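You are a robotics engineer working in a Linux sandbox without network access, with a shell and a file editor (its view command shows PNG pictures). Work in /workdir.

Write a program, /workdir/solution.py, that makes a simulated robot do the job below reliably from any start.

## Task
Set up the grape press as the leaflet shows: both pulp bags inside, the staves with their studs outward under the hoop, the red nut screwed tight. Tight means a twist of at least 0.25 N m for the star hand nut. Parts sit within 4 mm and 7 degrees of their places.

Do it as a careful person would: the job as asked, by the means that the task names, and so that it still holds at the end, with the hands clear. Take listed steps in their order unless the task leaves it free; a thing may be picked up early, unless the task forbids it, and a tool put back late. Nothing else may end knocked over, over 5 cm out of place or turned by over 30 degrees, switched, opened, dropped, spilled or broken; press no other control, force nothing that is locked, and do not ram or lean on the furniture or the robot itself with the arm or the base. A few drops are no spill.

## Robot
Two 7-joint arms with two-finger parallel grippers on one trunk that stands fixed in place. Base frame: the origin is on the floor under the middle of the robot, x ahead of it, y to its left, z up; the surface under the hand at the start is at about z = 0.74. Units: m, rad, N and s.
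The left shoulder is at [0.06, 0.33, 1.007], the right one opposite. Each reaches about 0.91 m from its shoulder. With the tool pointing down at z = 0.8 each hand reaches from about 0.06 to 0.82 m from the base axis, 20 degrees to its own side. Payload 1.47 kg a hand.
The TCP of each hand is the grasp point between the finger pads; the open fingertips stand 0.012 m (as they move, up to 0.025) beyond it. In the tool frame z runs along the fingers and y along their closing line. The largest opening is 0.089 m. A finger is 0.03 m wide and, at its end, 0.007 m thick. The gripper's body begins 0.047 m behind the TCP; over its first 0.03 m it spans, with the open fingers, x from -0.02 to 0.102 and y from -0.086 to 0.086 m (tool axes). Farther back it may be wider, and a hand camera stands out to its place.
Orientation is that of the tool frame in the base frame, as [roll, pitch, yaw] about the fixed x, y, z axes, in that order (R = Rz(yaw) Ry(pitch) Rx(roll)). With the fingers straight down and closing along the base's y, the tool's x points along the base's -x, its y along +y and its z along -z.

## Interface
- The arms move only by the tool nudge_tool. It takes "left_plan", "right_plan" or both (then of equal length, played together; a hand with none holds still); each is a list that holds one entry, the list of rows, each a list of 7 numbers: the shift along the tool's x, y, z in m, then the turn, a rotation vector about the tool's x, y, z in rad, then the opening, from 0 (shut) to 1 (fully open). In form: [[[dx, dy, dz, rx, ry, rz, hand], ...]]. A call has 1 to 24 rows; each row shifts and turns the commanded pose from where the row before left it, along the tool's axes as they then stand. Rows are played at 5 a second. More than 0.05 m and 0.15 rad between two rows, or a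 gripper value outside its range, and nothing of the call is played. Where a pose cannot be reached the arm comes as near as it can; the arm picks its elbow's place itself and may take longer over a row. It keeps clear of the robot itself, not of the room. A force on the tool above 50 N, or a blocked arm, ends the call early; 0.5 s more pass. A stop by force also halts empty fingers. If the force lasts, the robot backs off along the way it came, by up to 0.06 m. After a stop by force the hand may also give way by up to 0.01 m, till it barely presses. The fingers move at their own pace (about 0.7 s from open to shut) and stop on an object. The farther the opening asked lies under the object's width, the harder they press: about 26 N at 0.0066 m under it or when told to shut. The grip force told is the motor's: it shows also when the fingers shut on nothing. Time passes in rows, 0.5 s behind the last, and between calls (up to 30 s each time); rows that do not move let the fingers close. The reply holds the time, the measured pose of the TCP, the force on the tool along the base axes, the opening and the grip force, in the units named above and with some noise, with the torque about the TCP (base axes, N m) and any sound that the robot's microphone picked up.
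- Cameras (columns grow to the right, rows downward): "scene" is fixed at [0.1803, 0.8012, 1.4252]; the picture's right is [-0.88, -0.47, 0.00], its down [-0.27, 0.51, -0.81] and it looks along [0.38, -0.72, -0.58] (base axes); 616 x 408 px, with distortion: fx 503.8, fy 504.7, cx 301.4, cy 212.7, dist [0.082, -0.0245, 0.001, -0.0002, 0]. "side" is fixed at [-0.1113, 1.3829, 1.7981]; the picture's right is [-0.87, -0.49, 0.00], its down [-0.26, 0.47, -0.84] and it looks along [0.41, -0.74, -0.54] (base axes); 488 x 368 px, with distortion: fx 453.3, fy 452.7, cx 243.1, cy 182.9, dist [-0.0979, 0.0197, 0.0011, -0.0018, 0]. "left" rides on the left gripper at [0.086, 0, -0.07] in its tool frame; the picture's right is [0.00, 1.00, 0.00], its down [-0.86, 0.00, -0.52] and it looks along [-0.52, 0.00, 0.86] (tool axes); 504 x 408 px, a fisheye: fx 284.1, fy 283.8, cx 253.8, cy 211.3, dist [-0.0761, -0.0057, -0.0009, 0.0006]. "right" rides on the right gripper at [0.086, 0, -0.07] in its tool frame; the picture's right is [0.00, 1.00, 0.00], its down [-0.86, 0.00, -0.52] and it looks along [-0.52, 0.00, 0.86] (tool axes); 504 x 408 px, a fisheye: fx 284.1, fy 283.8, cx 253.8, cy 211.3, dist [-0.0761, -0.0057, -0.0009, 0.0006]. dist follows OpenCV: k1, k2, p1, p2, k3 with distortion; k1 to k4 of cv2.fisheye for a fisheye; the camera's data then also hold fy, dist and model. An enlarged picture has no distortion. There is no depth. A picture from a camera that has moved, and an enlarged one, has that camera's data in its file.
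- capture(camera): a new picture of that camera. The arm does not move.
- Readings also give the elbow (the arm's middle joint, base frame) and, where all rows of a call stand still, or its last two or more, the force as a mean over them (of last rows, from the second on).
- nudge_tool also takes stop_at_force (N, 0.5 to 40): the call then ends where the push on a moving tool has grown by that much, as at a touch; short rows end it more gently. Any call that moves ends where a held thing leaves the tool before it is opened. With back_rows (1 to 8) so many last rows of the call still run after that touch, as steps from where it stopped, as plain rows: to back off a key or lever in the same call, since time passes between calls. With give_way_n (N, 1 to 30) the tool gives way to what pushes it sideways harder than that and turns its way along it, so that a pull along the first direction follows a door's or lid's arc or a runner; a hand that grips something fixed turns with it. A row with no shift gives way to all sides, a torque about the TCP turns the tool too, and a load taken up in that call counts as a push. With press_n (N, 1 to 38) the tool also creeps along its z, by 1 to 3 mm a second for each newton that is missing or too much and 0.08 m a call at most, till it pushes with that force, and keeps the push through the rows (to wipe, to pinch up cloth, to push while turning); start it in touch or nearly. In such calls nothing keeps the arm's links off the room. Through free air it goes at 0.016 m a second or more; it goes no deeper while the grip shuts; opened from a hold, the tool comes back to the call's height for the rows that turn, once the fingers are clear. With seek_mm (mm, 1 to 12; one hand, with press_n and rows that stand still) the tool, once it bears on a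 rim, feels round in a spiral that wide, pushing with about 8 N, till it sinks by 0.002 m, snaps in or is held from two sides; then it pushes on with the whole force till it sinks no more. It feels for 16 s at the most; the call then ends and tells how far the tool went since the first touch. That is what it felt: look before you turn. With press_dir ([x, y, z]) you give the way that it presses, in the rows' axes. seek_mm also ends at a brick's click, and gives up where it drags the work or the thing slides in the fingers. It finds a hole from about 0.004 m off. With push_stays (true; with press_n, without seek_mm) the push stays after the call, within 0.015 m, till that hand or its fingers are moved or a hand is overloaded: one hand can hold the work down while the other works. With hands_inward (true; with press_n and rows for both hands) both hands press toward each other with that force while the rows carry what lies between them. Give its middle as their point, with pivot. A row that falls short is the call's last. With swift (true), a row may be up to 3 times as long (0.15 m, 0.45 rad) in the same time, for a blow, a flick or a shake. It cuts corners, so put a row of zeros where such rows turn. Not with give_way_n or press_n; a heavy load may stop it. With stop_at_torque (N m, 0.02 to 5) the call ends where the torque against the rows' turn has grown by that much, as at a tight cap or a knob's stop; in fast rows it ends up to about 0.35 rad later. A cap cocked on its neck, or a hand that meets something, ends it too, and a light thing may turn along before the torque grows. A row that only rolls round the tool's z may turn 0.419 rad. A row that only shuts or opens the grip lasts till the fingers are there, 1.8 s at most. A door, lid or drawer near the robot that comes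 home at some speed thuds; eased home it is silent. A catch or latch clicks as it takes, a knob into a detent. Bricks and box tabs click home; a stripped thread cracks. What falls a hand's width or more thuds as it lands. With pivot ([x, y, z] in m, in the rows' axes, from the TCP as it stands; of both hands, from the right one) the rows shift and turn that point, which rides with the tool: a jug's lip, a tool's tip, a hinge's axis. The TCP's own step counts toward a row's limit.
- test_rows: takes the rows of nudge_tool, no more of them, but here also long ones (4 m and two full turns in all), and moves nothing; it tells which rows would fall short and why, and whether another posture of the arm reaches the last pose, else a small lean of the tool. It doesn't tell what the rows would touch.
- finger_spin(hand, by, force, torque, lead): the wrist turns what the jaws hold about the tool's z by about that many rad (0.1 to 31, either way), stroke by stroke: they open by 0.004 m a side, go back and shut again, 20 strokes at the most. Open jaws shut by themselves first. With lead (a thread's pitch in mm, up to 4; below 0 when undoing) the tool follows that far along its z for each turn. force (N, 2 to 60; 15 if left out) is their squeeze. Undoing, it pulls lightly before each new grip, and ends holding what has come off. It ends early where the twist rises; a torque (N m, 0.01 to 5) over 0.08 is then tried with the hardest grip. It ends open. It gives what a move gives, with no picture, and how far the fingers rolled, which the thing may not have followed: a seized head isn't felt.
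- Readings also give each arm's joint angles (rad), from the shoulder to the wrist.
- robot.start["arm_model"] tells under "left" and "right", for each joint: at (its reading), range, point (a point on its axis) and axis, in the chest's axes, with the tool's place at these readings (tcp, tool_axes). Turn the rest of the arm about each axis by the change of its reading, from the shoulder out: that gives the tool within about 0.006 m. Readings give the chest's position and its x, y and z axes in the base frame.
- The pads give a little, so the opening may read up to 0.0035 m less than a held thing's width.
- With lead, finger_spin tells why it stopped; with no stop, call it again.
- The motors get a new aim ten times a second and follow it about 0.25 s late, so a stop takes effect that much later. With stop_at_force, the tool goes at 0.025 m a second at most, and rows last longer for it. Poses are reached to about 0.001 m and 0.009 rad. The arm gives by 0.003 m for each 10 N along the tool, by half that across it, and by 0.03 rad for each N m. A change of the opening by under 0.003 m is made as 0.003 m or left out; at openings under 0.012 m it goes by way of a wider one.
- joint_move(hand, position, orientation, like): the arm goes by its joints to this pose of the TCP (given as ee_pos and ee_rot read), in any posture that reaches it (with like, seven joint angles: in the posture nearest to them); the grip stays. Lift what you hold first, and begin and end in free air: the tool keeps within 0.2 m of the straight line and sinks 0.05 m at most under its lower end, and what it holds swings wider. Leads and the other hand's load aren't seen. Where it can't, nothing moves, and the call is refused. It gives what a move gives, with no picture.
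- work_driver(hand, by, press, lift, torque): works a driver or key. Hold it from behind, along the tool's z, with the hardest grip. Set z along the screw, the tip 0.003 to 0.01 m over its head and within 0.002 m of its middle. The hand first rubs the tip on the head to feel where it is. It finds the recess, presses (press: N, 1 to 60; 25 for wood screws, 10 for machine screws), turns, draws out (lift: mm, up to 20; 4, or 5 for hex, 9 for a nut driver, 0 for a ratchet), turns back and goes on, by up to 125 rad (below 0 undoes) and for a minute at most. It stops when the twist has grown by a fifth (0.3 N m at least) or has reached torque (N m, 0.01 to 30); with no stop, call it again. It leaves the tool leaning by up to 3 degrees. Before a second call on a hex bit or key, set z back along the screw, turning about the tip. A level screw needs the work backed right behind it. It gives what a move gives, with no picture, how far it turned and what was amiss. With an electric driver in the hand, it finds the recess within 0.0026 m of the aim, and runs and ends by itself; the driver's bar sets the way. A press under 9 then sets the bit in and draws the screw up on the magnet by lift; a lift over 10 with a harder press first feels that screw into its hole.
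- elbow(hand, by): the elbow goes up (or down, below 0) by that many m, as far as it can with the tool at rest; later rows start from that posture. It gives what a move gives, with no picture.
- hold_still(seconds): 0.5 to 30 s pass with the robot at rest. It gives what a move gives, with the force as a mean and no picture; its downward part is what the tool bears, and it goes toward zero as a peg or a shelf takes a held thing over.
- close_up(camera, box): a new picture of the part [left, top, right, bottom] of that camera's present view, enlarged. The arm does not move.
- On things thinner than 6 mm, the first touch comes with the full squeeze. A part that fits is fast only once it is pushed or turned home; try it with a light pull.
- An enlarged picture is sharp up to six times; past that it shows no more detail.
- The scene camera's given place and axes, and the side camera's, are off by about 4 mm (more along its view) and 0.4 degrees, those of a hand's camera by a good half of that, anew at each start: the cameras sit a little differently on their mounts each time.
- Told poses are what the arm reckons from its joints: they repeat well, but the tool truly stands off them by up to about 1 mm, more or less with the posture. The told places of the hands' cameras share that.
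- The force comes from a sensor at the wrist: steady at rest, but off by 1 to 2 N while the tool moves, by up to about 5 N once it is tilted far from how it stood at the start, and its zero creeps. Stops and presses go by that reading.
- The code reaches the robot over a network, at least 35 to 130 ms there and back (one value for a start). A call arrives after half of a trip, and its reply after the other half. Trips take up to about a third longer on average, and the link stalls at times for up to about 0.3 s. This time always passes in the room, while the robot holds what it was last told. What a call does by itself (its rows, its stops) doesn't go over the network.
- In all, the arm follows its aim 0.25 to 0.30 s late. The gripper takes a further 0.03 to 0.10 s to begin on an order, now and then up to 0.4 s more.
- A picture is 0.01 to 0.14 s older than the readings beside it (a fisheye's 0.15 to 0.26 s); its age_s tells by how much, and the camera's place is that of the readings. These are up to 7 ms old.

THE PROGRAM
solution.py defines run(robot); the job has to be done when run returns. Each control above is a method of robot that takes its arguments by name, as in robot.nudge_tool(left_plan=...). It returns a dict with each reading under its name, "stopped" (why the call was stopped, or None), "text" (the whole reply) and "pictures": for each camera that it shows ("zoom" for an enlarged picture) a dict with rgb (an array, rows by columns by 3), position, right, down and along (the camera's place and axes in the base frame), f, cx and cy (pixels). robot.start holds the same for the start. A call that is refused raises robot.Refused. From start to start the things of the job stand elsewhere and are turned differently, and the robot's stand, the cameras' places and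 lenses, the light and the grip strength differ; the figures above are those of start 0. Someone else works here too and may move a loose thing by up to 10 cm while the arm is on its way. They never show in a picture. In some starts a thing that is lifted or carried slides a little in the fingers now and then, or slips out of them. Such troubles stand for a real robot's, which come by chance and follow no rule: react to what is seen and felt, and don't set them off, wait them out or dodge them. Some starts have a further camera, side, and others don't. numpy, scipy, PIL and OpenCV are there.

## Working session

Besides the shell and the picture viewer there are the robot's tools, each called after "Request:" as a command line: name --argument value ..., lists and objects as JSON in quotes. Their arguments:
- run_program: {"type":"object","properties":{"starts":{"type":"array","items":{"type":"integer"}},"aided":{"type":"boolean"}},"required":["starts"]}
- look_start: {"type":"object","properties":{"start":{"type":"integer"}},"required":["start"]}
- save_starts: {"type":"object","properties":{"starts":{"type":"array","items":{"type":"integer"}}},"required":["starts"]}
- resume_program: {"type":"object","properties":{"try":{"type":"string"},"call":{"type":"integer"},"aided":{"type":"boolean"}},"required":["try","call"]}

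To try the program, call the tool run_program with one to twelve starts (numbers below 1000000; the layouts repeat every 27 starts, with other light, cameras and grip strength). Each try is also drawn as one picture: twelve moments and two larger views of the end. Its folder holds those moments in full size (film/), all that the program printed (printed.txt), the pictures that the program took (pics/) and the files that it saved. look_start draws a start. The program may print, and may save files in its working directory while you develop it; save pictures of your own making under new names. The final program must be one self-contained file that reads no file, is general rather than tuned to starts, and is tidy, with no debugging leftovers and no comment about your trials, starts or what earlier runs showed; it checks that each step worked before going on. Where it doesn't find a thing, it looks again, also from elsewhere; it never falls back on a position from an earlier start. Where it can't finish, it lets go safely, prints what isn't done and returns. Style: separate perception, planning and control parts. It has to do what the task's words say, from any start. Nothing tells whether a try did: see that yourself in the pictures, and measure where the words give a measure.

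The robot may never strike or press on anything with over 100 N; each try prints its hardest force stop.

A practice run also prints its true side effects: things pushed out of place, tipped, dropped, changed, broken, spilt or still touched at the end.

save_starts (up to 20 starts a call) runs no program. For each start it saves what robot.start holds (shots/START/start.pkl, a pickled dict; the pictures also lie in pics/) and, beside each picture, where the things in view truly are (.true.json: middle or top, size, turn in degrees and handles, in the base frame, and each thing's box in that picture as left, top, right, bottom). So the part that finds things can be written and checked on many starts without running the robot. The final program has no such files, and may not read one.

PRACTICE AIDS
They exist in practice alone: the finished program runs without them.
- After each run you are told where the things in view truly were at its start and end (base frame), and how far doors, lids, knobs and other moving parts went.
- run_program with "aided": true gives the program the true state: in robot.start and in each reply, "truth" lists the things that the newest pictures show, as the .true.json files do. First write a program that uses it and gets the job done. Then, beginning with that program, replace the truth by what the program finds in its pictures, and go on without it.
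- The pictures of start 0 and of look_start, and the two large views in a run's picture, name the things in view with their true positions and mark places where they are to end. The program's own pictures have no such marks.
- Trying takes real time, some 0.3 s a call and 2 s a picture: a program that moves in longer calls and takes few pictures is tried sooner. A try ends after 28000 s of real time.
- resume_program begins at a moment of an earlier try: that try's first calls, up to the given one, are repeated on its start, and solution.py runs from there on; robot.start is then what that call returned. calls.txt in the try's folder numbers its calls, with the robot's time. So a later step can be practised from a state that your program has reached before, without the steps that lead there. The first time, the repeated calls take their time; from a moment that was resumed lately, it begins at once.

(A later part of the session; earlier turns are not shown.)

```bash
cd /workdir; cat src/e_plan.py src/f_plan2.py
```

```text
# ======================================================================================
# Planning
# ======================================================================================

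HANDS = ("left", "right")
SIDE = {"left": 1, "right": -1}
SHOULDER = {hand: np.array([0.06, 0.33 * SIDE[hand], 1.007]) for hand in HANDS}
ARM_LENGTH, WRIST_OFFSET, WRIST_TO_TCP = 0.649, 0.076, 0.247
LEAST_SLACK = 0.006
MOST_TWIST = 150 * DEG
FULL_GAP = 0.089
CAMERA_ON_TOOL = np.array([0.086, 0.0, -0.07])
SIGHT_ANGLE = 25 * DEG  # a line of sight this far off the tool's z passes the fingers
CLEAR_Z = MAT_Z + SPINDLE_TOP + 0.022  # what is carried across stays above this


def slack(hand, tool):
    """How much farther the arm could stretch at this pose."""
    axis = tool[:3, 2]
    to_wrist = tool[:3, 3] - WRIST_TO_TCP * axis - SHOULDER[hand]
    along = to_wrist @ axis
    return ARM_LENGTH - np.hypot(along, norm(to_wrist - along * axis) - WRIST_OFFSET)


def outward(hand, position):
    return bearing(position - SHOULDER[hand])


def twist_of(hand, tool):
    """How far the camera's side is turned from pointing away from the shoulder: the last joint's angle."""
    return wrap(lean_and_heading(tool)[1] - outward(hand, tool[:3, 3]))


def reachable(hand, tool):
    return slack(hand, tool) >= LEAST_SLACK and abs(twist_of(hand, tool)) <= MOST_TWIST


def swivel(hand, tool, elbow):
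    """How far the elbow has swung aside from its highest place."""
    to_wrist = unit(tool[:3, 3] - WRIST_TO_TCP * tool[:3, 2] - SHOULDER[hand])
    aside = unit(np.cross(UP, to_wrist))
    return np.arctan2((elbow - SHOULDER[hand]) @ aside, (elbow - SHOULDER[hand]) @ np.cross(to_wrist, aside))


def posture(hand, tool):
    """Joint angles near the elbow-up posture for this pose."""
    mirror = -SIDE[hand]
    return [mirror * outward(hand, tool[:3, 3]), 0.0, 0.0, 1.7, 0.0, 1.2, -mirror * twist_of(hand, tool)]


def within_reach(hand, tool, wanted=0.012, about=None):
    """The pose, leant outward as far as the arm needs to reach it."""
    away = spin(z=outward(hand, tool[:3, 3]))[:3, 0]
    for _ in range(120):
        if slack(hand, tool) >= wanted:
            break
        tool = turned(tool, np.cross(away, UP) * 0.5 * DEG, about)
    return tool


def fingertip(gap):
    """How far the fingertips stand beyond the TCP at this gap."""
    return np.sqrt(0.055 ** 2 - (gap / 2 - 0.009) ** 2) - 0.030


def gripper_solids(gap):
    tip, inside = fingertip(gap), gap / 2
    finger = [box(pair(0.0155), (inside, inside + 0.007), (tip - 0.009, tip)),
              box(pair(0.0155), (inside, inside + 0.012), (tip - 0.038, tip - 0.009)),
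              box(pair(0.0155), (inside, inside + 0.024), (tip - 0.070, tip - 0.038)),
              box(pair(0.009), (inside, inside + 0.041), (-0.085, tip - 0.055))]
    return finger + [part.at(spin(z=np.pi)) for part in finger] + [
        box(pair(0.031), pair(0.05), (-0.08, -0.047)), box(pair(0.036), pair(0.05), (-0.12, -0.08)),
        box(pair(0.045), pair(0.05), (-0.25, -0.12)), box((-0.058, 0), pair(0.03), (-0.12, -0.076)),
        box((0.071, 0.112), pair(0.017), (-0.10, -0.061)), box((0, 0.08), pair(0.017), (-0.13, -0.085))]


GRIPPER_POINTS = {}


def gripper_points(gap):
    key = round(gap / 0.002)
    if key not in GRIPPER_POINTS:
        GRIPPER_POINTS[key] = np.vstack([s.surface(0.006 if s.half.max() < 0.02 else 0.012)
                                         for s in gripper_solids(key * 0.002)])
    return GRIPPER_POINTS[key]


def room(tool, gap, solids, back=(0.0,), direction=None):
    """How clear of the solids the gripper stays at this pose and so far back along a direction."""
    direction = -tool[:3, 2] if direction is None else direction
    points = place(tool, gripper_points(gap))
    return min(clearance(points + distance * direction, solids) for distance in back)


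def route(hand, start, goal, hanging):
    """Three legs from pose to pose: up, across and down. `hanging` are the points, in the
    tool frame, that must pass over the press. Where the arm is too short, the tool leans."""
    def raised(tool):
        return moved(tool, max(CLEAR_Z - place(tool, hanging)[:, 2].min(), 0) * UP)

    def leg(a, b, step=0.042):
        (lean_a, _), (lean_b, _) = lean_and_heading(a), lean_and_heading(b)
        twist_a, twist_b = twist_of(hand, a), twist_of(hand, b)
        count = int(max(norm(b[:3, 3] - a[:3, 3]) / step, norm(turn_of(inverse(a) @ b)) / 0.13,
                        abs(twist_b - twist_a) / 0.125) + 0.98)
        poses = []
        for t in np.arange(1, count + 1) / max(count, 1):
            position = a[:3, 3] + t * (b[:3, 3] - a[:3, 3])
            level = tool_pose(position, outward(hand, position) + twist_a + t * (twist_b - twist_a))
            poses.append(within_reach(hand, turned(level, lean_a + t * (lean_b - lean_a)), wanted))
        return poses

    wanted = max(min(0.012, slack(hand, start), slack(hand, goal)) - 0.0005, 0.002)
    return [leg(start, raised(start)), leg(raised(start), raised(goal)), leg(raised(goal), goal, 0.018)[:-1] + [goal]]


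def nearer_hand(point):
    return min(HANDS, key=lambda hand: norm(point - SHOULDER[hand]))


def view_pose(hand, target, distance, solids, twist=0.0, pitch=SIGHT_ANGLE, sideways=0.0):
    """A tool pose from which the hand's camera looks at the target, clear of the solids."""
    heading = outward(hand, target)
    axes = turned(tool_pose((0, 0, 0), heading + twist, pitch), spin(z=heading)[:3, 0] * sideways)
    sight = place(axes, [-np.sin(SIGHT_ANGLE), 0, np.cos(SIGHT_ANGLE)])
    for farther in np.arange(0, 0.2, 0.02):
        tool = moved(axes, target - (distance + farther) * sight - place(axes, CAMERA_ON_TOOL))
        tool = within_reach(hand, tool, 0.02, target)
        if room(tool, FULL_GAP, solids, (0, 0.04, 0.08), UP) > 0.018:
            break
    return tool


# ------------------------------------------------------------------------------- staves

STAVE_GAP = 0.028  # the opening with which the fingers come down on a stave
LOOK_SWING, LOOK_HEIGHT = 7 * DEG, 0.010


def stave_grasp(side, pitch):
    """The tool in the stave's frame: the pads on the top of its faces, the camera on one side."""
    tips = [0, side * 0.009 * np.sin(pitch), STAVE_HEIGHT - 0.013 + 0.008 * abs(np.sin(pitch))]
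    return tool_pose(tips, side * np.pi / 2, pitch) @ shift(z=-fingertip(STAVE_THICKNESS))


def socket_entry(hand, socket, lean):
    """The stave at the mouth of its socket, its top leaning toward the shoulder by `lean`."""
    away = spin(z=outward(hand, socket[:3, 3]))[:3, 0]
    return turned(moved(socket, (PAN_HEIGHT - PAN_FLOOR) * UP), np.cross(away, UP) * lean)


def look_pose(entry, grasp):
    """Above the socket, with the stave's foot swung outward, clear of its neighbours."""
    return turned(moved(entry @ grasp, LOOK_HEIGHT * UP), -entry[:3, 1] * LOOK_SWING)


def stave_ways(stave, socket):
    """Ways to take this stave to this socket that the arms reach, the best first:
    (cost, hand, grasp, lean in the socket)."""
    ways = []
    for hand, side, pitch in itertools.product(HANDS, (1, -1), np.array([0, 8, 16, 24, 30, -8, -16, -24]) * DEG):
        grasp = stave_grasp(side, pitch)
        if not reachable(hand, stave @ grasp):
            continue
        for lean in np.arange(0, 5.1, 1.0) * DEG:
            tool = socket_entry(hand, socket, lean) @ grasp
            if reachable(hand, tool):
                cost = ((pitch / (14 * DEG)) ** 2 + (lean / (1.7 * DEG)) ** 2 + (twist_of(hand, tool) / 2.5) ** 2
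                        + 0.4 * (hand == "right") + max(0.012 - slack(hand, tool), 0) * 100)
                ways.append((cost, hand, grasp, lean))
                break
    return sorted(ways, key=lambda way: way[0])


def assign_staves(staves, sockets):
    """For each socket the stave that is easiest to bring there, all taken together."""
    costs = [[min([1e3] + [way[0] for way in stave_ways(stave.pose, socket)]) for stave in staves] for socket in sockets]
    order = 0.001 * np.outer(np.arange(len(sockets)), np.arange(len(staves)))
    return dict(zip(*linear_sum_assignment(np.array(costs) - order)))



# -------------------------------------------------------------------------- loose parts

# `taking` is the tool in the part's frame as the fingers come, `holding` once they have shut.
Grasp = collections.namedtuple("Grasp", "cost width taking holding")
Way = collections.namedtuple("Way", "cost hand grasp goal")

APPROACH = 0.05
MOST_LEAN = 48 * DEG
SPARE_GAP = {"bag": 0.022, "hoop": 0.016, "plate": 0.018, "washer": 0.016, "nut": 0.016, "stave": 0.016}
RELEASE_GAP = 0.007
NUT_BETWEEN_WINGS = 0.041


def degrees(*values):
    return np.array(values) * DEG


def pinch(point, heading, pitch, width, cost=0.0, roll=0.0):
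    """The grasp with the fingertips on either side of a point; the upright through it runs up the pads."""
    tips = tool_pose(point, heading, pitch)
    back = shift(0.008 * np.clip(pitch / (20 * DEG), -1, 1), 0, -fingertip(width))
    cost += (pitch / (30 * DEG)) ** 2 + (roll / (9 * DEG)) ** 2
    return Grasp(cost, width, tips @ shift(z=-0.01) @ spin(x=roll) @ shift(z=0.01) @ back, tips @ back)


def exact_grasps(kind):
    """Grasps with which a part that stands level can be put into its place."""
    around, pitches = np.arange(24) * 15 * DEG, degrees(0, 8, -8, 16, -16, 24, -24)
    if kind == "bag":
        tools = [(tool_pose((0, side * (0.009 + 0.0155 * np.cos(lean)), 0.030), way * np.pi / 2, -lean * side * way)
                  @ shift(z=-fingertip(BAG_THICKNESS)), lean)
                 for side, way, lean in itertools.product((1, -1), (1, -1), degrees(13, 16, 20, 26, 32))]
        return [Grasp(((lean - 19 * DEG) / (7 * DEG)) ** 2, BAG_THICKNESS, tool, tool) for tool, lean in tools]
    if kind == "hoop":
        return [pinch((0, side * HANDLE_RADIUS, 0.017 + 0.008 * abs(np.sin(pitch))), heading, pitch, HANDLE_WIDTH)
                for side, heading, pitch in itertools.product((1, -1), (0, np.pi), pitches[:5])]
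    if kind == "nut":
        return [pinch((0, 0, 0.008), heading, 0, NUT_BETWEEN_WINGS) for heading in degrees(45, 135, 225, 315)]
    low, width = {"plate": (0.022, 2 * HUB_RADIUS), "washer": (0.003, 2 * WASHER_RADIUS)}[kind]
    return [pinch((0, 0, low + 0.008 * abs(np.sin(pitch))), heading, pitch, width)
            for heading, pitch in itertools.product(around, pitches)]


def rough_grasps(kind):
    """Grasps that will do to bring a part to a better spot; it may rock into line with the pads."""
    around, pitches = np.arange(24) * 15 * DEG, np.arange(-70, 71, 10) * DEG
    rolls = degrees(0, 6, -6, 12, -12, 18, -18, 24, -24)
    if kind == "hoop":
        return [pinch((0, side * HANDLE_RADIUS, 0.020), heading, pitch, HANDLE_WIDTH)
                for side, heading, pitch in itertools.product((1, -1), (0, np.pi), pitches[3:-3])]
    sides, lows, rolls = {
        "bag": ([(h, BAG_THICKNESS, 0) for h in degrees(90, -90)], (0.020, 0.030), rolls),
        "plate": ([(h, 2 * HUB_RADIUS, 0) for h in around], (0.024,), rolls[:1]),
        "washer": ([(h, 2 * WASHER_RADIUS, 0) for h in around], (0.003, 0.005), rolls[:3]),
        "nut": ([(h, NUT_BETWEEN_WINGS, 0) for h in degrees(45, 135, 225, 315)]
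                + [(h, 2 * WING_RADIUS, 1) for h in degrees(0, 90, 180, 270)], (0.008, 0.013), rolls[:7]),
    }[kind]
    return [pinch((0, 0, low + 0.004 * abs(np.sin(pitch))), heading, pitch, width, cost + depth, roll)
            for (heading, width, cost), (depth, low), pitch, roll in itertools.product(sides, enumerate(lows), pitches, rolls)]


def strain(hand, tool):
    """How awkward a pose is for an arm; infinite where it is out of reach."""
    lean = np.arccos(np.clip(-tool[2, 2], -1, 1))
    if lean > MOST_LEAN or not reachable(hand, tool):
        return np.inf
    return (twist_of(hand, tool) / 2.2) ** 2 + 60 * max(0.025 - slack(hand, tool), 0) + (lean / (30 * DEG)) ** 2


def open_gap(kind, grasp):
    return min(grasp.width + SPARE_GAP[kind], FULL_GAP - 0.002)


def can_take(part, grasp, solids):
    tool = part.pose @ grasp.taking
    return (room(tool, grasp.width, solids) > 0.0008
            and room(tool, open_gap(part.kind, grasp), solids + part.solids(), (0, 0.02, APPROACH)) > 0.0015
            and room(tool, grasp.width, solids, (0.03, 0.06, 0.1), UP) > 0.004)


def can_leave(goal, grasp, solids):
    return room(goal @ grasp.holding, grasp.width + 0.003, solids, (0, 0.02, 0.05), UP) > 0.0008


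def plan_way(part, grasps, goals, solids):
    """The easiest way for one arm to take a part to one of the goals, given with their costs; or None."""
    takes = [(grasp.cost + strain(hand, part.pose @ grasp.taking), hand, grasp) for hand in HANDS for grasp in grasps]
    best = None
    for cost, hand, grasp in sorted(takes, key=lambda take: take[0]):
        limit = np.inf if best is None else best.cost - 0.3
        if cost >= limit:
            break
        ends = [(cost + extra + strain(hand, goal @ grasp.holding), goal) for extra, goal in goals(hand, grasp)]
        ends = sorted((end for end in ends if end[0] < limit), key=lambda end: end[0])
        if ends and can_take(part, grasp, solids):
            best = next((Way(total, hand, grasp, goal) for total, goal in ends[:12] if can_leave(goal, grasp, solids)), best)
    return best


def seats(kind, press, taken):
    """The poses in which a part is where the leaflet shows it; the nut at the top of the thread."""
    if kind == "bag":
        return [pocket_pose(press, side) for side in (0, 1)
                if all(norm(pocket_pose(press, side)[:3, 3] - pose[:3, 3]) > 0.02 for pose in taken)]
    height = SPINDLE_TOP if kind == "nut" else seat_height(kind)
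    return [press @ shift(z=height) @ spin(z=a) for a in np.arange(0, 360, 180 if kind == "hoop" else 30) * DEG]


def plan_exact(part, goals, solids):
    if tilt_of(part.pose) > 6 * DEG:
        return None
    return plan_way(part, exact_grasps(part.kind), lambda hand, grasp: [(0, goal) for goal in goals], solids)


def plan_staging(part, press, goals, solids):
    """A way to a free spot on the table before the board, from where the part can go to a goal."""
    ahead = BOARD_X[0] - 0.035 - 0.6 * part.radius()
    spots = []
    for y in sorted(np.arange(-0.24, 0.25, 0.06), key=lambda y: abs(y + press[1, 3] / 2)):
        for yaw in np.arange(0, 360, 30) * DEG:
            there = Part(part.kind, press @ shift(ahead, y, -BOARD_THICKNESS) @ spin(z=yaw))
            if clearance(there.corners()[there.corners()[:, 2] > TABLE_Z + 0.005] + 0.012 * UP, solids) > 0.012:
                onward = plan_exact(there, goals, solids) if part.kind in ("bag", "hoop", "nut") else Way(0, *[None] * 3)
                spots += [(onward.cost, there.pose)] if onward else []
        if len(spots) >= 6:
            break

    def places(hand, grasp):
        """The spots, with the part tipped a little where that spares the tool a steep lean."""
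        found = []
        for (cost, pose), tip in itertools.product(spots, degrees(0, 10, 20)):
            lean = lean_and_heading(pose @ grasp.holding)[0]
            if tip == 0 or (part.kind in ("washer", "nut") and norm(lean) > MOST_LEAN - 15 * DEG + tip):
                pose = turned(pose, -unit(lean) * tip)
                found.append((cost + tip * 10, moved(pose, (TABLE_Z - place(pose, CORNERS[part.kind])[:, 2].min()) * UP)))
        return found

    return plan_way(part, rough_grasps(part.kind), places, solids)
```

```bash
cd /workdir; cat src/g_control.py dev/harness.py mk.sh build.sh dev/m_c.py dev/m_d.py
```

```text
# ======================================================================================
# Control
# ======================================================================================

LONGEST_STEP, WIDEST_TURN, MOST_ROWS = 0.048, 0.145, 24


class Link:
    """The robot, and its newest readings."""

    def __init__(self, robot):
        self.robot, self.readings, self.at_rest = robot, robot.start, True

    def call(self, control, **arguments):
        reply = getattr(self.robot, control)(**arguments)
        self.readings = {**self.readings, **reply}
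        return reply

    def rest(self):
        """Pictures and forces lag behind a move."""
        if not self.at_rest:
            self.call("hold_still", seconds=0.5)
            self.at_rest = True


class Arm:
    """One arm with its gripper and its camera."""

    def __init__(self, link, name):
        self.link, self.name = link, name
        self.aim = self.pose
        self.opening = min(self.gap / FULL_GAP, 1.0)
        self.held, self.grasp, self.held_gap = None, None, 0.0
        self.lens = Camera(link.readings["pictures"][name])
        self.mount = inverse(self.pose) @ self.lens.pose
        self.mount_error, self.cast = np.eye(4), np.zeros(2)
        self.bias = np.eye(4)  # from where things are believed to be to where this arm finds them

    # ------------------------------------------------------------------------ readings

    def read(self, what):
        return np.array(self.link.readings[f"{self.name}_{what}"], float)

    @property
    def pose(self):
        return shift(*self.read("ee_pos")) @ spin(*Rotation.from_euler("xyz", self.read("ee_rot")).as_rotvec())

    @property
    def gap(self):
        return float(self.read("finger_gap"))

    @property
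    def force(self):
        return self.read("force")

    def held_pose(self):
        return self.pose @ inverse(self.grasp)

    def solids(self):
        return [s.at(self.pose) for s in gripper_solids(self.gap)[:8]]

    # ------------------------------------------------------------------------ pictures

    def view(self, control, **arguments):
        self.link.rest()
        pictures = self.link.call(control, camera=self.name, **arguments)["pictures"]
        return View(pictures["zoom" if control == "close_up" else self.name], self.mount_error, self.cast)

    def glance(self):
        return self.view("capture")

    def zoom(self, points, margin):
        """An enlarged picture of the points and `margin` round them."""
        camera = self.lens.at(self.pose @ self.mount @ self.mount_error)
        pixels = camera.project(points)
        pad = margin * camera.focal[0] / norm(np.mean(points, 0) - camera.pose[:3, 3])
        half = np.clip((pixels.max(0) - pixels.min(0)).max() / 2 + pad, 42, 150)
        middle = np.clip((pixels.max(0) + pixels.min(0)) / 2, half, camera.size - half - 1)
        return self.view("close_up", box=[int(v) for v in (*(middle - half), *(middle + half))])

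    # --------------------------------------------------------------------------- moves

    def rows_to(self, poses, step):
        """The rows from the commanded pose through these poses, each with the pose it ends at."""
        rows, at = [], self.aim
        for pose in poses:
            travel, turn = pose[:3, 3] - at[:3, 3], turn_of(inverse(at) @ pose)
            count = int(max(norm(travel) / step, norm(turn) / WIDEST_TURN) - 1e-6) + 1
            for _ in range(max(count, 1)):
                row = [*(travel / count @ at[:3, :3]), *(turn / count)]
                at = at @ offset(row)
                rows.append(([float(v) for v in row] + [float(self.opening)], at))
        return rows

    def play(self, poses, step=LONGEST_STEP, rest=False, **options):
        """Moves through the poses. Gives None, or why the robot stopped early."""
        rows = self.rows_to(list(poses) + 2 * rest * [poses[-1]], step)
        stopped = None
        while rows and not stopped:
            now, rows = rows[:MOST_ROWS], rows[MOST_ROWS:]
            stopped = self.link.call("nudge_tool", **{f"{self.name}_plan": [[row for row, _ in now]]}, **options)["stopped"]
            self.aim = self.nearest_to_tool([self.aim] + [pose for _, pose in now]) if stopped else now[-1][1]
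            if stopped and "as much as was asked" not in stopped: print("   STOP", stopped)  # dbg
            self.link.at_rest = rest and not stopped
            self.check_hold()
        error = inverse(self.aim) @ self.pose
        if options.get("press_n") or norm(error[:3, 3]) > 0.006 or norm(turn_of(error)) > 0.04:
            if not options.get("press_n"): print("   RESYNC", (error[:3, 3] * 1000).round(1), turn_of(error).round(3), self.read("joint angles"))  # dbg
            self.aim = self.pose
        return stopped

    def nearest_to_tool(self, path):
        """The pose on the path where the tool has got to: there a stop leaves the commanded pose."""
        tool = self.pose
        between = [moved(a, t * (b[:3, 3] - a[:3, 3])) @ spin(*t * turn_of(inverse(a) @ b))
                   for a, b in zip(path, path[1:]) for t in np.linspace(0, 1, 21)]
        return min(between, key=lambda p: norm(p[:3, 3] - tool[:3, 3]) + 0.03 * norm(p[:3, :3] - tool[:3, :3]))

    def check_hold(self):
        if self.held is not None and self.gap < 0.55 * self.held_gap:
            part, part.pose = self.held, self.held_pose()
            self.held = None
            raise Dropped(part.kind)

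    def move(self, pose, **options):
        return self.play([pose], **options)

    def move_by(self, by, **options):
        return self.move(moved(self.aim, by), **options)

    def travel(self, goal, rest=False):
        """Goes to a pose in free air, over everything on the table."""
        hanging = gripper_points(self.gap)
        if self.held is not None:
            hanging = np.vstack([hanging, place(inverse(self.grasp), CORNERS[self.held.kind])])
        for attempt in range(3):
            if attempt or abs(swivel(self.name, self.pose, self.read("elbow"))) > 30 * DEG:
                s0, t0 = swivel(self.name, self.pose, self.read("elbow")), self.link.readings["time_s"]  # dbg
                self.link.call("elbow", hand=self.name, by=0.2)
                print("   elbow", attempt, round(s0 / DEG), round(swivel(self.name, self.pose, self.read("elbow")) / DEG), self.link.readings["time_s"] - t0, ((self.pose - self.aim)[:3, 3] * 1000).round(1))  # dbg
            up, across, down = route(self.name, self.aim, goal, hanging)
            if not self.play(up + up[-1:] + across + across[-1:] + down, rest=rest):
                if norm(self.pose[:3, 3] - goal[:3, 3]) < 0.006:
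                    return
        raise Trouble(f"the {self.name} arm does not get to {goal[:3, 3].round(3)}")

    def swing_to(self, goal):
        """Goes by the joints, into the elbow-up posture; only well above the table."""
        self.link.call("joint_move", hand=self.name, position=goal[:3, 3].tolist(),
                       orientation=Rotation.from_matrix(goal[:3, :3]).as_euler("xyz").tolist(),
                       like=[float(angle) for angle in posture(self.name, goal)])
        self.aim, self.link.at_rest = goal, False

    def centre(self, point, target, tolerance=0.0004):
        """Corrects by the readings till a point of the tool frame is over the target."""
        for _ in range(2):
            error = (target - place(self.pose, point)) * (1, 1, 0)
            if norm(error) > tolerance:
                self.move_by(error)

    def open_to(self, gap):
        self.opening = float(np.clip(gap / FULL_GAP, 0, 1))

    def set_gap(self, gap):
        self.open_to(gap)
        self.move(self.aim)

    def grip(self, part, grasp, least, most):
        """Shuts the fingers; tells whether they hold something of the expected width."""
        self.set_gap(0.0)
        if least <= self.gap <= most:
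            self.held, self.grasp, self.held_gap = part, grasp, self.gap
        print("   grip", part.kind, self.gap, self.read("grip_force"), self.force)  # dbg
        return self.held is not None

    def release(self, wider):
        """Opens the fingers by that much more."""
        if self.held is not None:
            self.held.pose = self.held_pose()
        self.held = None
        self.set_gap(self.gap + wider)



import pickle, time, traceback
np.set_printoptions(suppress=True, linewidth=200)
class Rec:
    def __init__(s, robot):
        s.r = robot; s.start = robot.start; s.Refused = robot.Refused; s.count = 0; s.logs = []; s.real = {}
    def __getattr__(s, name):
        if name.startswith('__'): raise AttributeError(name)
        def f(**k):
            t = time.time(); out = getattr(s.r, name)(**k); s.count += 1
            s.real[name] = s.real.get(name, 0) + time.time() - t
            s.logs.append((s.count, name, k, {a: b for a, b in out.items() if a != 'pictures'})); return out
        return f
def checkpoint(job, tag):
    r, rd = job.link.robot, job.link.readings
    job.link.robot = None; job.link.readings = {a: b for a, b in rd.items() if a != 'pictures'}
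    def plain(o):
        return o
    with open(f'state_{r.count}.pkl', 'wb') as f: Pick(f).dump((r.count, job))
    job.link.robot, job.link.readings = r, rd
    print(f'== checkpoint {tag} call {r.count} t {rd["time_s"]}')
class Pick(pickle.Pickler):
    def reducer_override(s, o):
        if isinstance(o, type) and globals().get(o.__name__) is o and o.__name__ in OURS: return (str.upper, ('@' + o.__name__,))
        if type(o).__name__ in OURS: return (dict, (), None, None, iter([('__cls__', type(o).__name__), ('vars', vars(o))]))
        return NotImplemented
OURS = ('Job', 'Link', 'Arm', 'Part', 'Solid', 'Camera', 'View')
def revive(o, memo):
    if id(o) in memo: return memo[id(o)]
    if isinstance(o, dict) and '__cls__' in o:
        n = object.__new__(globals()[o['__cls__']]); memo[id(o)] = n
        for k, v in o['vars'].items(): setattr(n, k, revive(v, memo))
        return n
    if isinstance(o, dict): return {k: revive(v, memo) for k, v in o.items()}
    if isinstance(o, list): return [revive(v, memo) for v in o]
    if isinstance(o, tuple): return tuple(revive(v, memo) for v in o)
    return o
def restore(path, rec):
    count, raw = pickle.load(open(path, 'rb')); job = revive(raw, {})
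    if rec is not None: job.link.robot = rec; job.link.readings = rec.start; rec.count = count
    return job
def run(robot):
    rec = Rec(robot); t = time.time()
    try: main(rec)
    except Exception: traceback.print_exc(file=__import__('sys').stdout)
    print('real', round(time.time() - t), {k: round(v) for k, v in rec.real.items()})
    pickle.dump(rec.logs, open('log.pkl', 'wb'))
#!/bin/bash
cd /workdir; cat dev/harness.py "$1" > /tmp/main.py; ./build.sh /tmp/main.py
#!/bin/bash
# usage: build.sh main.py [final]
cd /workdir
cat src/[a-y]_*.py "$1" > solution.py
if [ "$2" = final ]; then sed -i '/# dbg$/d' solution.py; fi
python3 -m py_compile solution.py && python3 -m pyflakes solution.py 2>/dev/null
def main(robot):
    job = Job(robot); job.survey(); checkpoint(job, 'survey')
    P = lambda k: [p for p in job.parts if p.kind == k]
    for bag in P('bag'): job.set_bag(bag)
    checkpoint(job, 'bags')
    job.set_staves(); checkpoint(job, 'staves')
    for k in ('hoop', 'plate', 'washer'):
        job.slip_on(P(k)[0]); checkpoint(job, k)
def main(robot):
    job = restore('/workdir/runs/018_start70/state_352.pkl', robot); robot.count = 362
    arm = job.arms['left']; nut = arm.held; t0 = time.time(); arm.aim = arm.pose; arm.held = None
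    def show(tag): print(tag, round(job.link.readings['time_s'], 1), (arm.pose[:3, 3] * 1000).round(1), 'tw', round(twist_of('left', arm.pose) / DEG, 1), 'F', arm.force, 'M', arm.read('moment'), arm.read('mean moment') if 'left_mean moment' in job.link.readings else '', 'gap', arm.gap)
    show('start'); arm.open_to(0); arm.move(arm.aim, rest=True); show('shut')
    for k in range(14):
        arm.move(arm.aim @ spin(z=0.02)); show('step')
    arm.set_gap(0.07); show('open')
```

```bash
cd /workdir; cat src/c_see.py
```

```text
# ======================================================================================
# Perception
# ======================================================================================

TABLE_TINT = np.array([0.20, -0.32])  # log(red / green) and log(blue / green) of the table top


class Camera:
    """A pinhole or fisheye lens at a pose; x is the picture's right, y its down."""

    def __init__(self, picture):
        u, _, vt = np.linalg.svd(np.array([picture[k] for k in ("right", "down", "along")], float).T)
        self.pose = shift(*picture["position"])
        self.pose[:3, :3] = u @ vt
        self.focal = np.array([picture["f"], picture.get("fy", picture["f"])])
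        self.centre = np.array([picture["cx"], picture["cy"]])
        self.fisheye = picture["dist"] if picture.get("model") == "fisheye" else None
        self.size = np.array(picture["rgb"].shape[1::-1])

    def at(self, pose):
        other = copy.copy(self)
        other.pose = pose
        return other

    def stretch(self, angle):
        return 1 + sum(k * angle ** (2 * i + 2) for i, k in enumerate(self.fisheye))

    def project(self, points):
        local = (np.asarray(points, float) - self.pose[:3, 3]) @ self.pose[:3, :3]
        if self.fisheye is None:
            return local[..., :2] / np.maximum(local[..., 2:], 1e-6) * self.focal + self.centre
        angle = np.minimum(np.arctan2(norm(local[..., :2], axis=-1, keepdims=True), local[..., 2:]), 1.6)
        return unit(local[..., :2]) * angle * self.stretch(angle) * self.focal + self.centre

    def rays(self, pixels):
        flat = (np.asarray(pixels, float) - self.centre) / self.focal
        radius = norm(flat, axis=-1, keepdims=True)
        angle = np.arctan(radius)
        if self.fisheye is not None:
            for _ in range(15):
                angle = radius / self.stretch(angle)
        return np.concatenate([unit(flat) * np.sin(angle), np.cos(angle)], -1) @ self.pose[:3, :3].T

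    def on_level(self, pixels, z):
        rays = self.rays(pixels)
        return self.pose[:3, 3] + rays * (z - self.pose[2, 3]) / np.minimum(rays[..., 2:], -1e-3)

    def shows(self, pixels, border=4):
        return ((pixels > border) & (pixels < self.size - 1 - border)).all(-1)


class View(Camera):
    """A picture with its camera, corrected for how the camera sits and for its colour cast."""

    def __init__(self, picture, mount_error=np.eye(4), cast=(0.0, 0.0)):
        super().__init__(picture)
        self.pose = self.pose @ mount_error
        gains = np.exp([-cast[0], 0, -cast[1]]).astype(np.float32)
        self.rgb = cv2.GaussianBlur(picture["rgb"].astype(np.float32), (0, 0), 0.9) * gains
        self.burnt = (picture["rgb"][..., 0] > 246) & (picture["rgb"][..., 2] > 0.93 * picture["rgb"][..., 1])
        logs = np.log(self.rgb + 2)
        self.warm, self.cool = logs[..., 0] - logs[..., 1], logs[..., 2] - logs[..., 1]

    def mask(self, kind):
        warm, cool, lit = self.warm, self.cool, self.rgb.max(-1) > 14
        if kind == "nut" and self.fisheye is None:
            found = (warm > 0.25) & (warm + cool > 0.24)
        elif kind in ("pan", "nut"):
            found = (warm > 0.50) & (warm + cool > 0.27)
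        elif kind == "washer":
            found = cool + 0.45 * warm < -0.46
        elif kind == "bag":
            found = (warm + cool > 0.13) & (warm > 0.05) & (warm < 0.62) & (cool > 0.35 * warm - 0.24)
            found |= self.burnt
        elif kind == "plate":
            found = (warm > 0.27) & (warm < 0.62) & (warm + cool < 0.30) & (cool + 0.45 * warm > -0.46)
        elif kind == "mat":
            found = (warm < -0.08) & (cool > 0.0)
        else:
            found = (warm > 0.08) & (warm < 0.62) & (warm + cool < 0.13)
        return found & lit

    def sample(self, image, points):
        """The image's values at the points, zero where the picture does not show them."""
        pixels = self.project(points)
        return map_coordinates(image.astype(np.float32), [pixels[..., 1], pixels[..., 0]], order=1)


def colour_cast(view):
    """How far the table top's colour, the commonest warm one in a wide view, is from its usual one."""
    tints = np.stack([view.warm, view.cool], -1)[view.rgb[..., 1] > 50]
    tint = TABLE_TINT
    for reach in (0.22, 0.12, 0.08):
        near = tints[norm(tints - tint, axis=1) < reach]
        tint = np.median(near, 0) if len(near) > 500 else tint
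    return tint - TABLE_TINT


def level_grid(frame, xs, ys, z, step):
    x, y = np.meshgrid(np.arange(*xs, step), np.arange(*ys, step), indexing="ij")
    return place(frame, np.stack([x, y, np.full_like(x, z)], -1))


def ring_mean(image, inner, outer):
    """The mean over a ring round each pixel."""
    span = np.arange(-int(outer), int(outer) + 1)
    radius = np.hypot(*np.meshgrid(span, span))
    kernel = ((radius >= inner) & (radius <= outer)).astype(np.float32)
    return cv2.filter2D(image, -1, kernel / kernel.sum(), borderType=cv2.BORDER_CONSTANT)


def unhidden(camera, points, solids, margin=0.001, skip=0.004):
    """Which points the camera sees past the solids."""
    toward = unit(camera.pose[:3, 3] - points)
    steps = np.arange(skip, 0.13, 0.003)
    samples = points[:, None] + toward[:, None] * steps[:, None]
    free = np.ones(len(points), bool)
    for solid in solids:
        free[free] = solid.distance(samples[free]).min(1) > margin
    return free


# ---------------------------------------------------------------------------- outlines

OUTLINE_DIRECTIONS = circle(1.0, 0.0, 120)[:, :2]


def covered(view, solids):
    """The pixels in which the solids stand."""
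    cover = np.zeros(view.size[::-1], np.uint8)
    for solid in solids:
        pixels = np.clip(view.project(solid.surface(max(solid.half.max() / 4, 0.004))), -5000, 5000)
        cv2.fillConvexPoly(cover, cv2.convexHull(pixels.round().astype(np.int32)), 1)
    return cover > 0


def blobs(view, kind, ignored=(), least_area=12):
    """The pixel outlines of all patches of a kind's colour, the largest first, but for those on some solids."""
    size = 3 if view.fisheye is not None and kind in ("washer", "nut") else 5
    mask = cv2.medianBlur((view.mask(kind) & ~covered(view, ignored)).astype(np.uint8), size)
    mask = cv2.morphologyEx(mask, cv2.MORPH_CLOSE, np.ones((size, size), np.uint8))
    found = cv2.findContours(mask, cv2.RETR_EXTERNAL, cv2.CHAIN_APPROX_NONE)[0]
    found = sorted((c for c in found if cv2.contourArea(c) >= least_area), key=cv2.contourArea, reverse=True)
    return [c[:, 0].astype(np.float32) for c in found]


def free_rays(view, outline, hiding=(), count=120):
    """Lines of sight to points of an outline, but for those at the picture's border or behind some solids."""
    hidden = cv2.dilate(covered(view, hiding).astype(np.uint8), np.ones((9, 9), np.uint8))
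    outline = outline[view.shows(outline, 2) & (hidden[tuple(outline[:, ::-1].astype(int).T)] == 0)]
    return view.rays(outline[::len(outline) // count + 1])


def fit_outline(sightings, pieces, pose, spread, rounds=30):
    """Fits a body, made of convex pieces, to lines of sight that graze it, given with their views.

    `spread` tells how far the pose may be off, along and about the body's own axes.
    Gives the pose and the mean misfit in m.
    """
    middle = (np.vstack(pieces).min(0) + np.vstack(pieces).max(0)) / 2
    spread, planes = np.maximum(spread, 1e-7), []
    for view, rays in sightings:
        eye = turned(view.pose, swing(view.pose[:3, 2], unit(place(pose, middle) - view.pose[:3, 3])))
        local = rays @ eye[:3, :3]
        planes.append((inverse(eye), local[:, :2] / local[:, 2:] @ OUTLINE_DIRECTIONS.T,
                       norm(place(pose, middle) - eye[:3, 3])))

    def posed(values):
        return pose @ shift(*middle) @ offset(values * spread) @ shift(*-middle)

    def misfit(values):
        body, gaps = posed(values), []
        for to_eye, seen, distance in planes:
            corners = [place(to_eye @ body, piece) for piece in pieces]
            extents = [(c[:, :2] / np.maximum(c[:, 2:], 0.01) @ OUTLINE_DIRECTIONS.T).max(0) for c in corners]
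            gaps.append(distance * np.min([(seen - extent).max(1) for extent in extents], 0))
        return np.concatenate(gaps)

    values = np.zeros(6)
    for scale in (0.004, 0.0006):
        values = least_squares(lambda x: np.append(misfit(x) / scale, 0.0005 * x / scale), values, loss="cauchy",
                               max_nfev=rounds // 2, ftol=1e-3, diff_step=None).x
    return posed(values), np.minimum(np.abs(misfit(values)), 0.004).mean()


# ------------------------------------------------------------------------------- edges
# An edge is a row of six numbers: a point and the edge's direction there. Seen from
# the camera, the side on which the chosen colour measure is higher lies to its right.

def line_edges(start, end, count, inset=0.12):
    start, end = np.array(start, float), np.array(end, float)
    points = start + (end - start) * np.linspace(inset, 1 - inset, count)[:, None]
    return np.hstack([points, np.tile(unit(end - start), (count, 1))])


def circle_edges(radius, z, count, higher_inside):
    points = circle(radius, z, count)
    return np.hstack([points, unit(np.cross(UP, points)) * (-1 if higher_inside else 1)])


def box_edges(view, pose, solid, spacings, rounding=0.001):
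    """The outline that a box of a body shows in a view, the box on its higher side."""
    eye = place(inverse(pose @ solid.pose), view.pose[:3, 3])
    core, edges = solid.half - rounding, []
    for along, (a, b) in enumerate(((1, 2), (0, 2), (0, 1))):
        for sign_a, sign_b in itertools.product((1, -1), repeat=2):
            if (sign_a * eye[a] > core[a]) == (sign_b * eye[b] > core[b]):
                continue
            middle, direction = np.zeros(3), np.eye(3)[along]
            middle[[a, b]] = sign_a * core[a], sign_b * core[b]
            outward = unit(np.cross(direction, eye - middle))
            if outward @ middle < 0:
                outward, direction = -outward, -direction
            middle = middle + rounding * outward
            edges.append(line_edges(middle + direction * core[along], middle - direction * core[along],
                                    int(2 * core[along] / spacings[along]), 0.06))
    return place_edges(solid.pose, np.vstack(edges))


def hull_edges(view, pose, pieces, spacing=0.0015):
    """The outline that a body made of convex pieces shows in a view, the body on its higher side."""
    hulls, edges = [], []
    for piece in pieces:
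        pixels = view.project(place(pose, piece)).astype(np.float32)
        order = cv2.convexHull(pixels, returnPoints=False)[:, 0]
        hulls.append(pixels[order])
        edges += [line_edges(a, b, int(norm(b - a) / spacing + 0.5), 0.2) for a, b in zip(piece[order], piece[np.roll(order, -1)])]
    edges = np.vstack(edges)
    return edges[[all(cv2.pointPolygonTest(hull, tuple(pixel), True) < 1.0 for hull in hulls)
                  for pixel in view.project(place(pose, edges[:, :3]))]]


def place_edges(pose, edges):
    return np.hstack([place(pose, edges[:, :3]), edges[:, 3:] @ pose[:3, :3].T])


def trace_edges(camera, image, edges, reach):
    """Looks across each edge for the steepest step: a rise in a grey image, any change in a coloured one."""
    pixels = camera.project(edges[:, :3])
    along = unit(camera.project(edges[:, :3] + 1e-4 * edges[:, 3:]) - pixels)
    across = np.stack([-along[:, 1], along[:, 0]], 1)
    steps = np.arange(-reach - 1, reach + 1.01, 0.5)
    spots = (pixels[:, None, None] + across[:, None, None] * steps[:, None, None]
             + along[:, None, None] * np.array([-2.0, 0.0, 2.0])[:, None])
    layers = np.moveaxis(np.atleast_3d(image), 2, 0)
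    profile = np.array([map_coordinates(layer, [spots[..., 1], spots[..., 0]], order=1, mode="nearest").mean(-1)
                        for layer in layers])
    slope = profile[..., 2:] - profile[..., :-2]
    slope = slope[0] if image.ndim == 2 else norm(slope, axis=0)
    best = np.clip(slope.argmax(1), 1, slope.shape[1] - 2)
    before, peak, after = (slope[np.arange(len(edges)), best + k] for k in (-1, 0, 1))
    found = steps[1:-1][best] + 0.25 * np.clip((before - after) / np.minimum(before - 2 * peak + after, -1e-6), -2, 2)
    good = (peak > 1.5) & (peak >= before) & (peak >= after) & camera.shows(pixels)
    return pixels + across * found[:, None], across, good


def fit_edges(predict, images, spread, reaches, start=None):
    """Finds the numbers for which predicted edges lie on those in the images.

    predict(numbers) gives a camera and its edges for each image; `spread` tells how far
    from zero each number is expected. Gives the numbers and the share of edges that fit.
    """
    spread = np.array(spread, float)
    numbers = np.zeros(len(spread)) if start is None else np.array(start, float)
    for reach in reaches:
        traced = [trace_edges(camera, image, edges, reach) for (camera, edges), image in zip(predict(numbers), images)]

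        def gaps(values):
            return np.concatenate([((camera.project(edges[:, :3]) - found) * across).sum(1)[good]
                                   for (camera, edges), (found, across, good) in zip(predict(values), traced)])

        gap = gaps(numbers)
        slopes = np.stack([(gaps(numbers + 1e-6 * e) - gap) / 1e-6 for e in np.eye(len(numbers))], 1)
        prior, step = 2.0 / spread ** 2, np.zeros(len(numbers))
        for _ in range(8):
            weights = 1 / (1 + ((gap + slopes @ step) / max(0.6, reach / 3)) ** 2)
            step = -np.linalg.solve(slopes.T @ (slopes * weights[:, None]) + np.diag(prior),
                                    slopes.T @ (weights * gap) + prior * numbers)
        numbers = numbers + step
    shown = sum(camera.shows(camera.project(edges[:, :3])).sum() for camera, edges in predict(numbers))
    return numbers, (np.abs(gap + slopes @ step) < 1.2).sum() / max(shown, 10)


def fit_pose(views, images, edges, pose, spread, reaches, frame=None):
    """Fits a body's pose to its edges (a set for each view, in the body's frame).
    `spread` is along and about the axes of a frame, by default the body's own."""
    frame = pose if frame is None else frame
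    within = inverse(frame) @ pose
    numbers, share = fit_edges(lambda x: [(v, place_edges(frame @ offset(x) @ within, e)) for v, e in zip(views, edges)],
                               images, np.maximum(spread, 1e-7), reaches)
    return frame @ offset(numbers) @ within, share


def reaches_for(view, point, doubt):
    """Search widths in pixels that narrow down from a doubt given in m."""
    widest = max(doubt * view.focal[0] / norm(point - view.pose[:3, 3]), 3.0)
    return np.maximum(widest * np.array([1.0, 0.7, 0.45, 0.25, 0.0, 0.0]), 2.5)


# ------------------------------------------------------------------------------ the pan

def pan_edges():
    """The sockets' mouths, the outside of their ring and the rim; the tops are the brighter red."""
    inner, outer, half = SOCKET_RADIUS - SOCKET_HALF_DEPTH, SOCKET_RADIUS + SOCKET_HALF_DEPTH, SOCKET_HALF_WIDTH
    mouth = [[inner, -half, PAN_HEIGHT], [outer, -half, PAN_HEIGHT], [outer, half, PAN_HEIGHT], [inner, half, PAN_HEIGHT]]
    socket = np.vstack([line_edges(mouth[k - 1], mouth[k], 8 if k % 2 == 0 else 4, 0.2) for k in range(4)]
                       + [line_edges([RING_OUTSIDE, half, PAN_HEIGHT], [RING_OUTSIDE, -half, PAN_HEIGHT], 6)])
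    return np.vstack([place_edges(spin(z=k * 30 * DEG), socket) for k in range(12)]
                     + [circle_edges(PAN_RADIUS, PAN_HEIGHT, 120, True), circle_edges(PAN_RIM_INSIDE, PAN_HEIGHT, 120, False)])


PAN_EDGES = pan_edges()


def find_press(views):
    """The press frame, roughly: the red disc that the blue mat surrounds, turned as the mat is."""
    step, best = 0.004, (0.0, None)
    grid = level_grid(np.eye(4), (0.25, 1.05), (-0.75, 0.75), MAT_Z, step)
    mat = np.zeros(grid.shape[:2], np.float32)
    for view in views:
        blue = view.sample(view.mask("mat"), grid)
        red = view.sample(view.mask("pan"), grid + 0.7 * PAN_HEIGHT * UP)
        score = ring_mean(red, 0, PAN_RADIUS / step) * np.minimum(2 * ring_mean(blue, 0.10 / step, 0.125 / step), 1)
        peak = np.unravel_index(score.argmax(), score.shape)
        best = max(best, (score[peak], grid[peak]), key=lambda found: found[0])
        mat = np.maximum(mat, blue)
    if best[0] < 0.5:
        return None
    mat = cv2.morphologyEx((mat > 0.5).astype(np.uint8), cv2.MORPH_OPEN, np.ones((3, 3), np.uint8))
    points = grid[mat > 0][:, :2]
    points = points[(np.abs(points - best[1][:2]) < (0.23, 0.44)).all(1)]
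    return shift(*best[1]) @ spin(z=wrap(cv2.minAreaRect(points.astype(np.float32))[2] * DEG, np.pi / 2))


def calibrate(views, press):
    """From close views of the bare pan: the press frame, and how the camera sits off its told place."""
    sightings = [(view, free_rays(view, outline)) for view in views for outline in blobs(view, "pan")[:1]]
    if not sightings:
        return press, np.eye(4), 0.0
    press, _ = fit_outline(sightings, PIECES["pan"], press, [0.02, 0.02, 0, 0, 0, 0])

    def predict(x):
        edges = place_edges(press @ shift(*x[:3]) @ spin(z=x[3]), PAN_EDGES)
        return [(view.at(view.pose @ offset(x[4:])), edges) for view in views]

    spread = [0.005, 0.005, 0.00005, 0.02] + [0.002] * 3 + [0.004] * 3
    images = [view.rgb[..., 0] for view in views]
    numbers, share = fit_edges(predict, images, spread, (12, 10, 8, 6, 4, 3, 2.5, 2.5))
    return press @ shift(*numbers[:2]) @ spin(z=numbers[3]), offset(numbers[4:]), share
```

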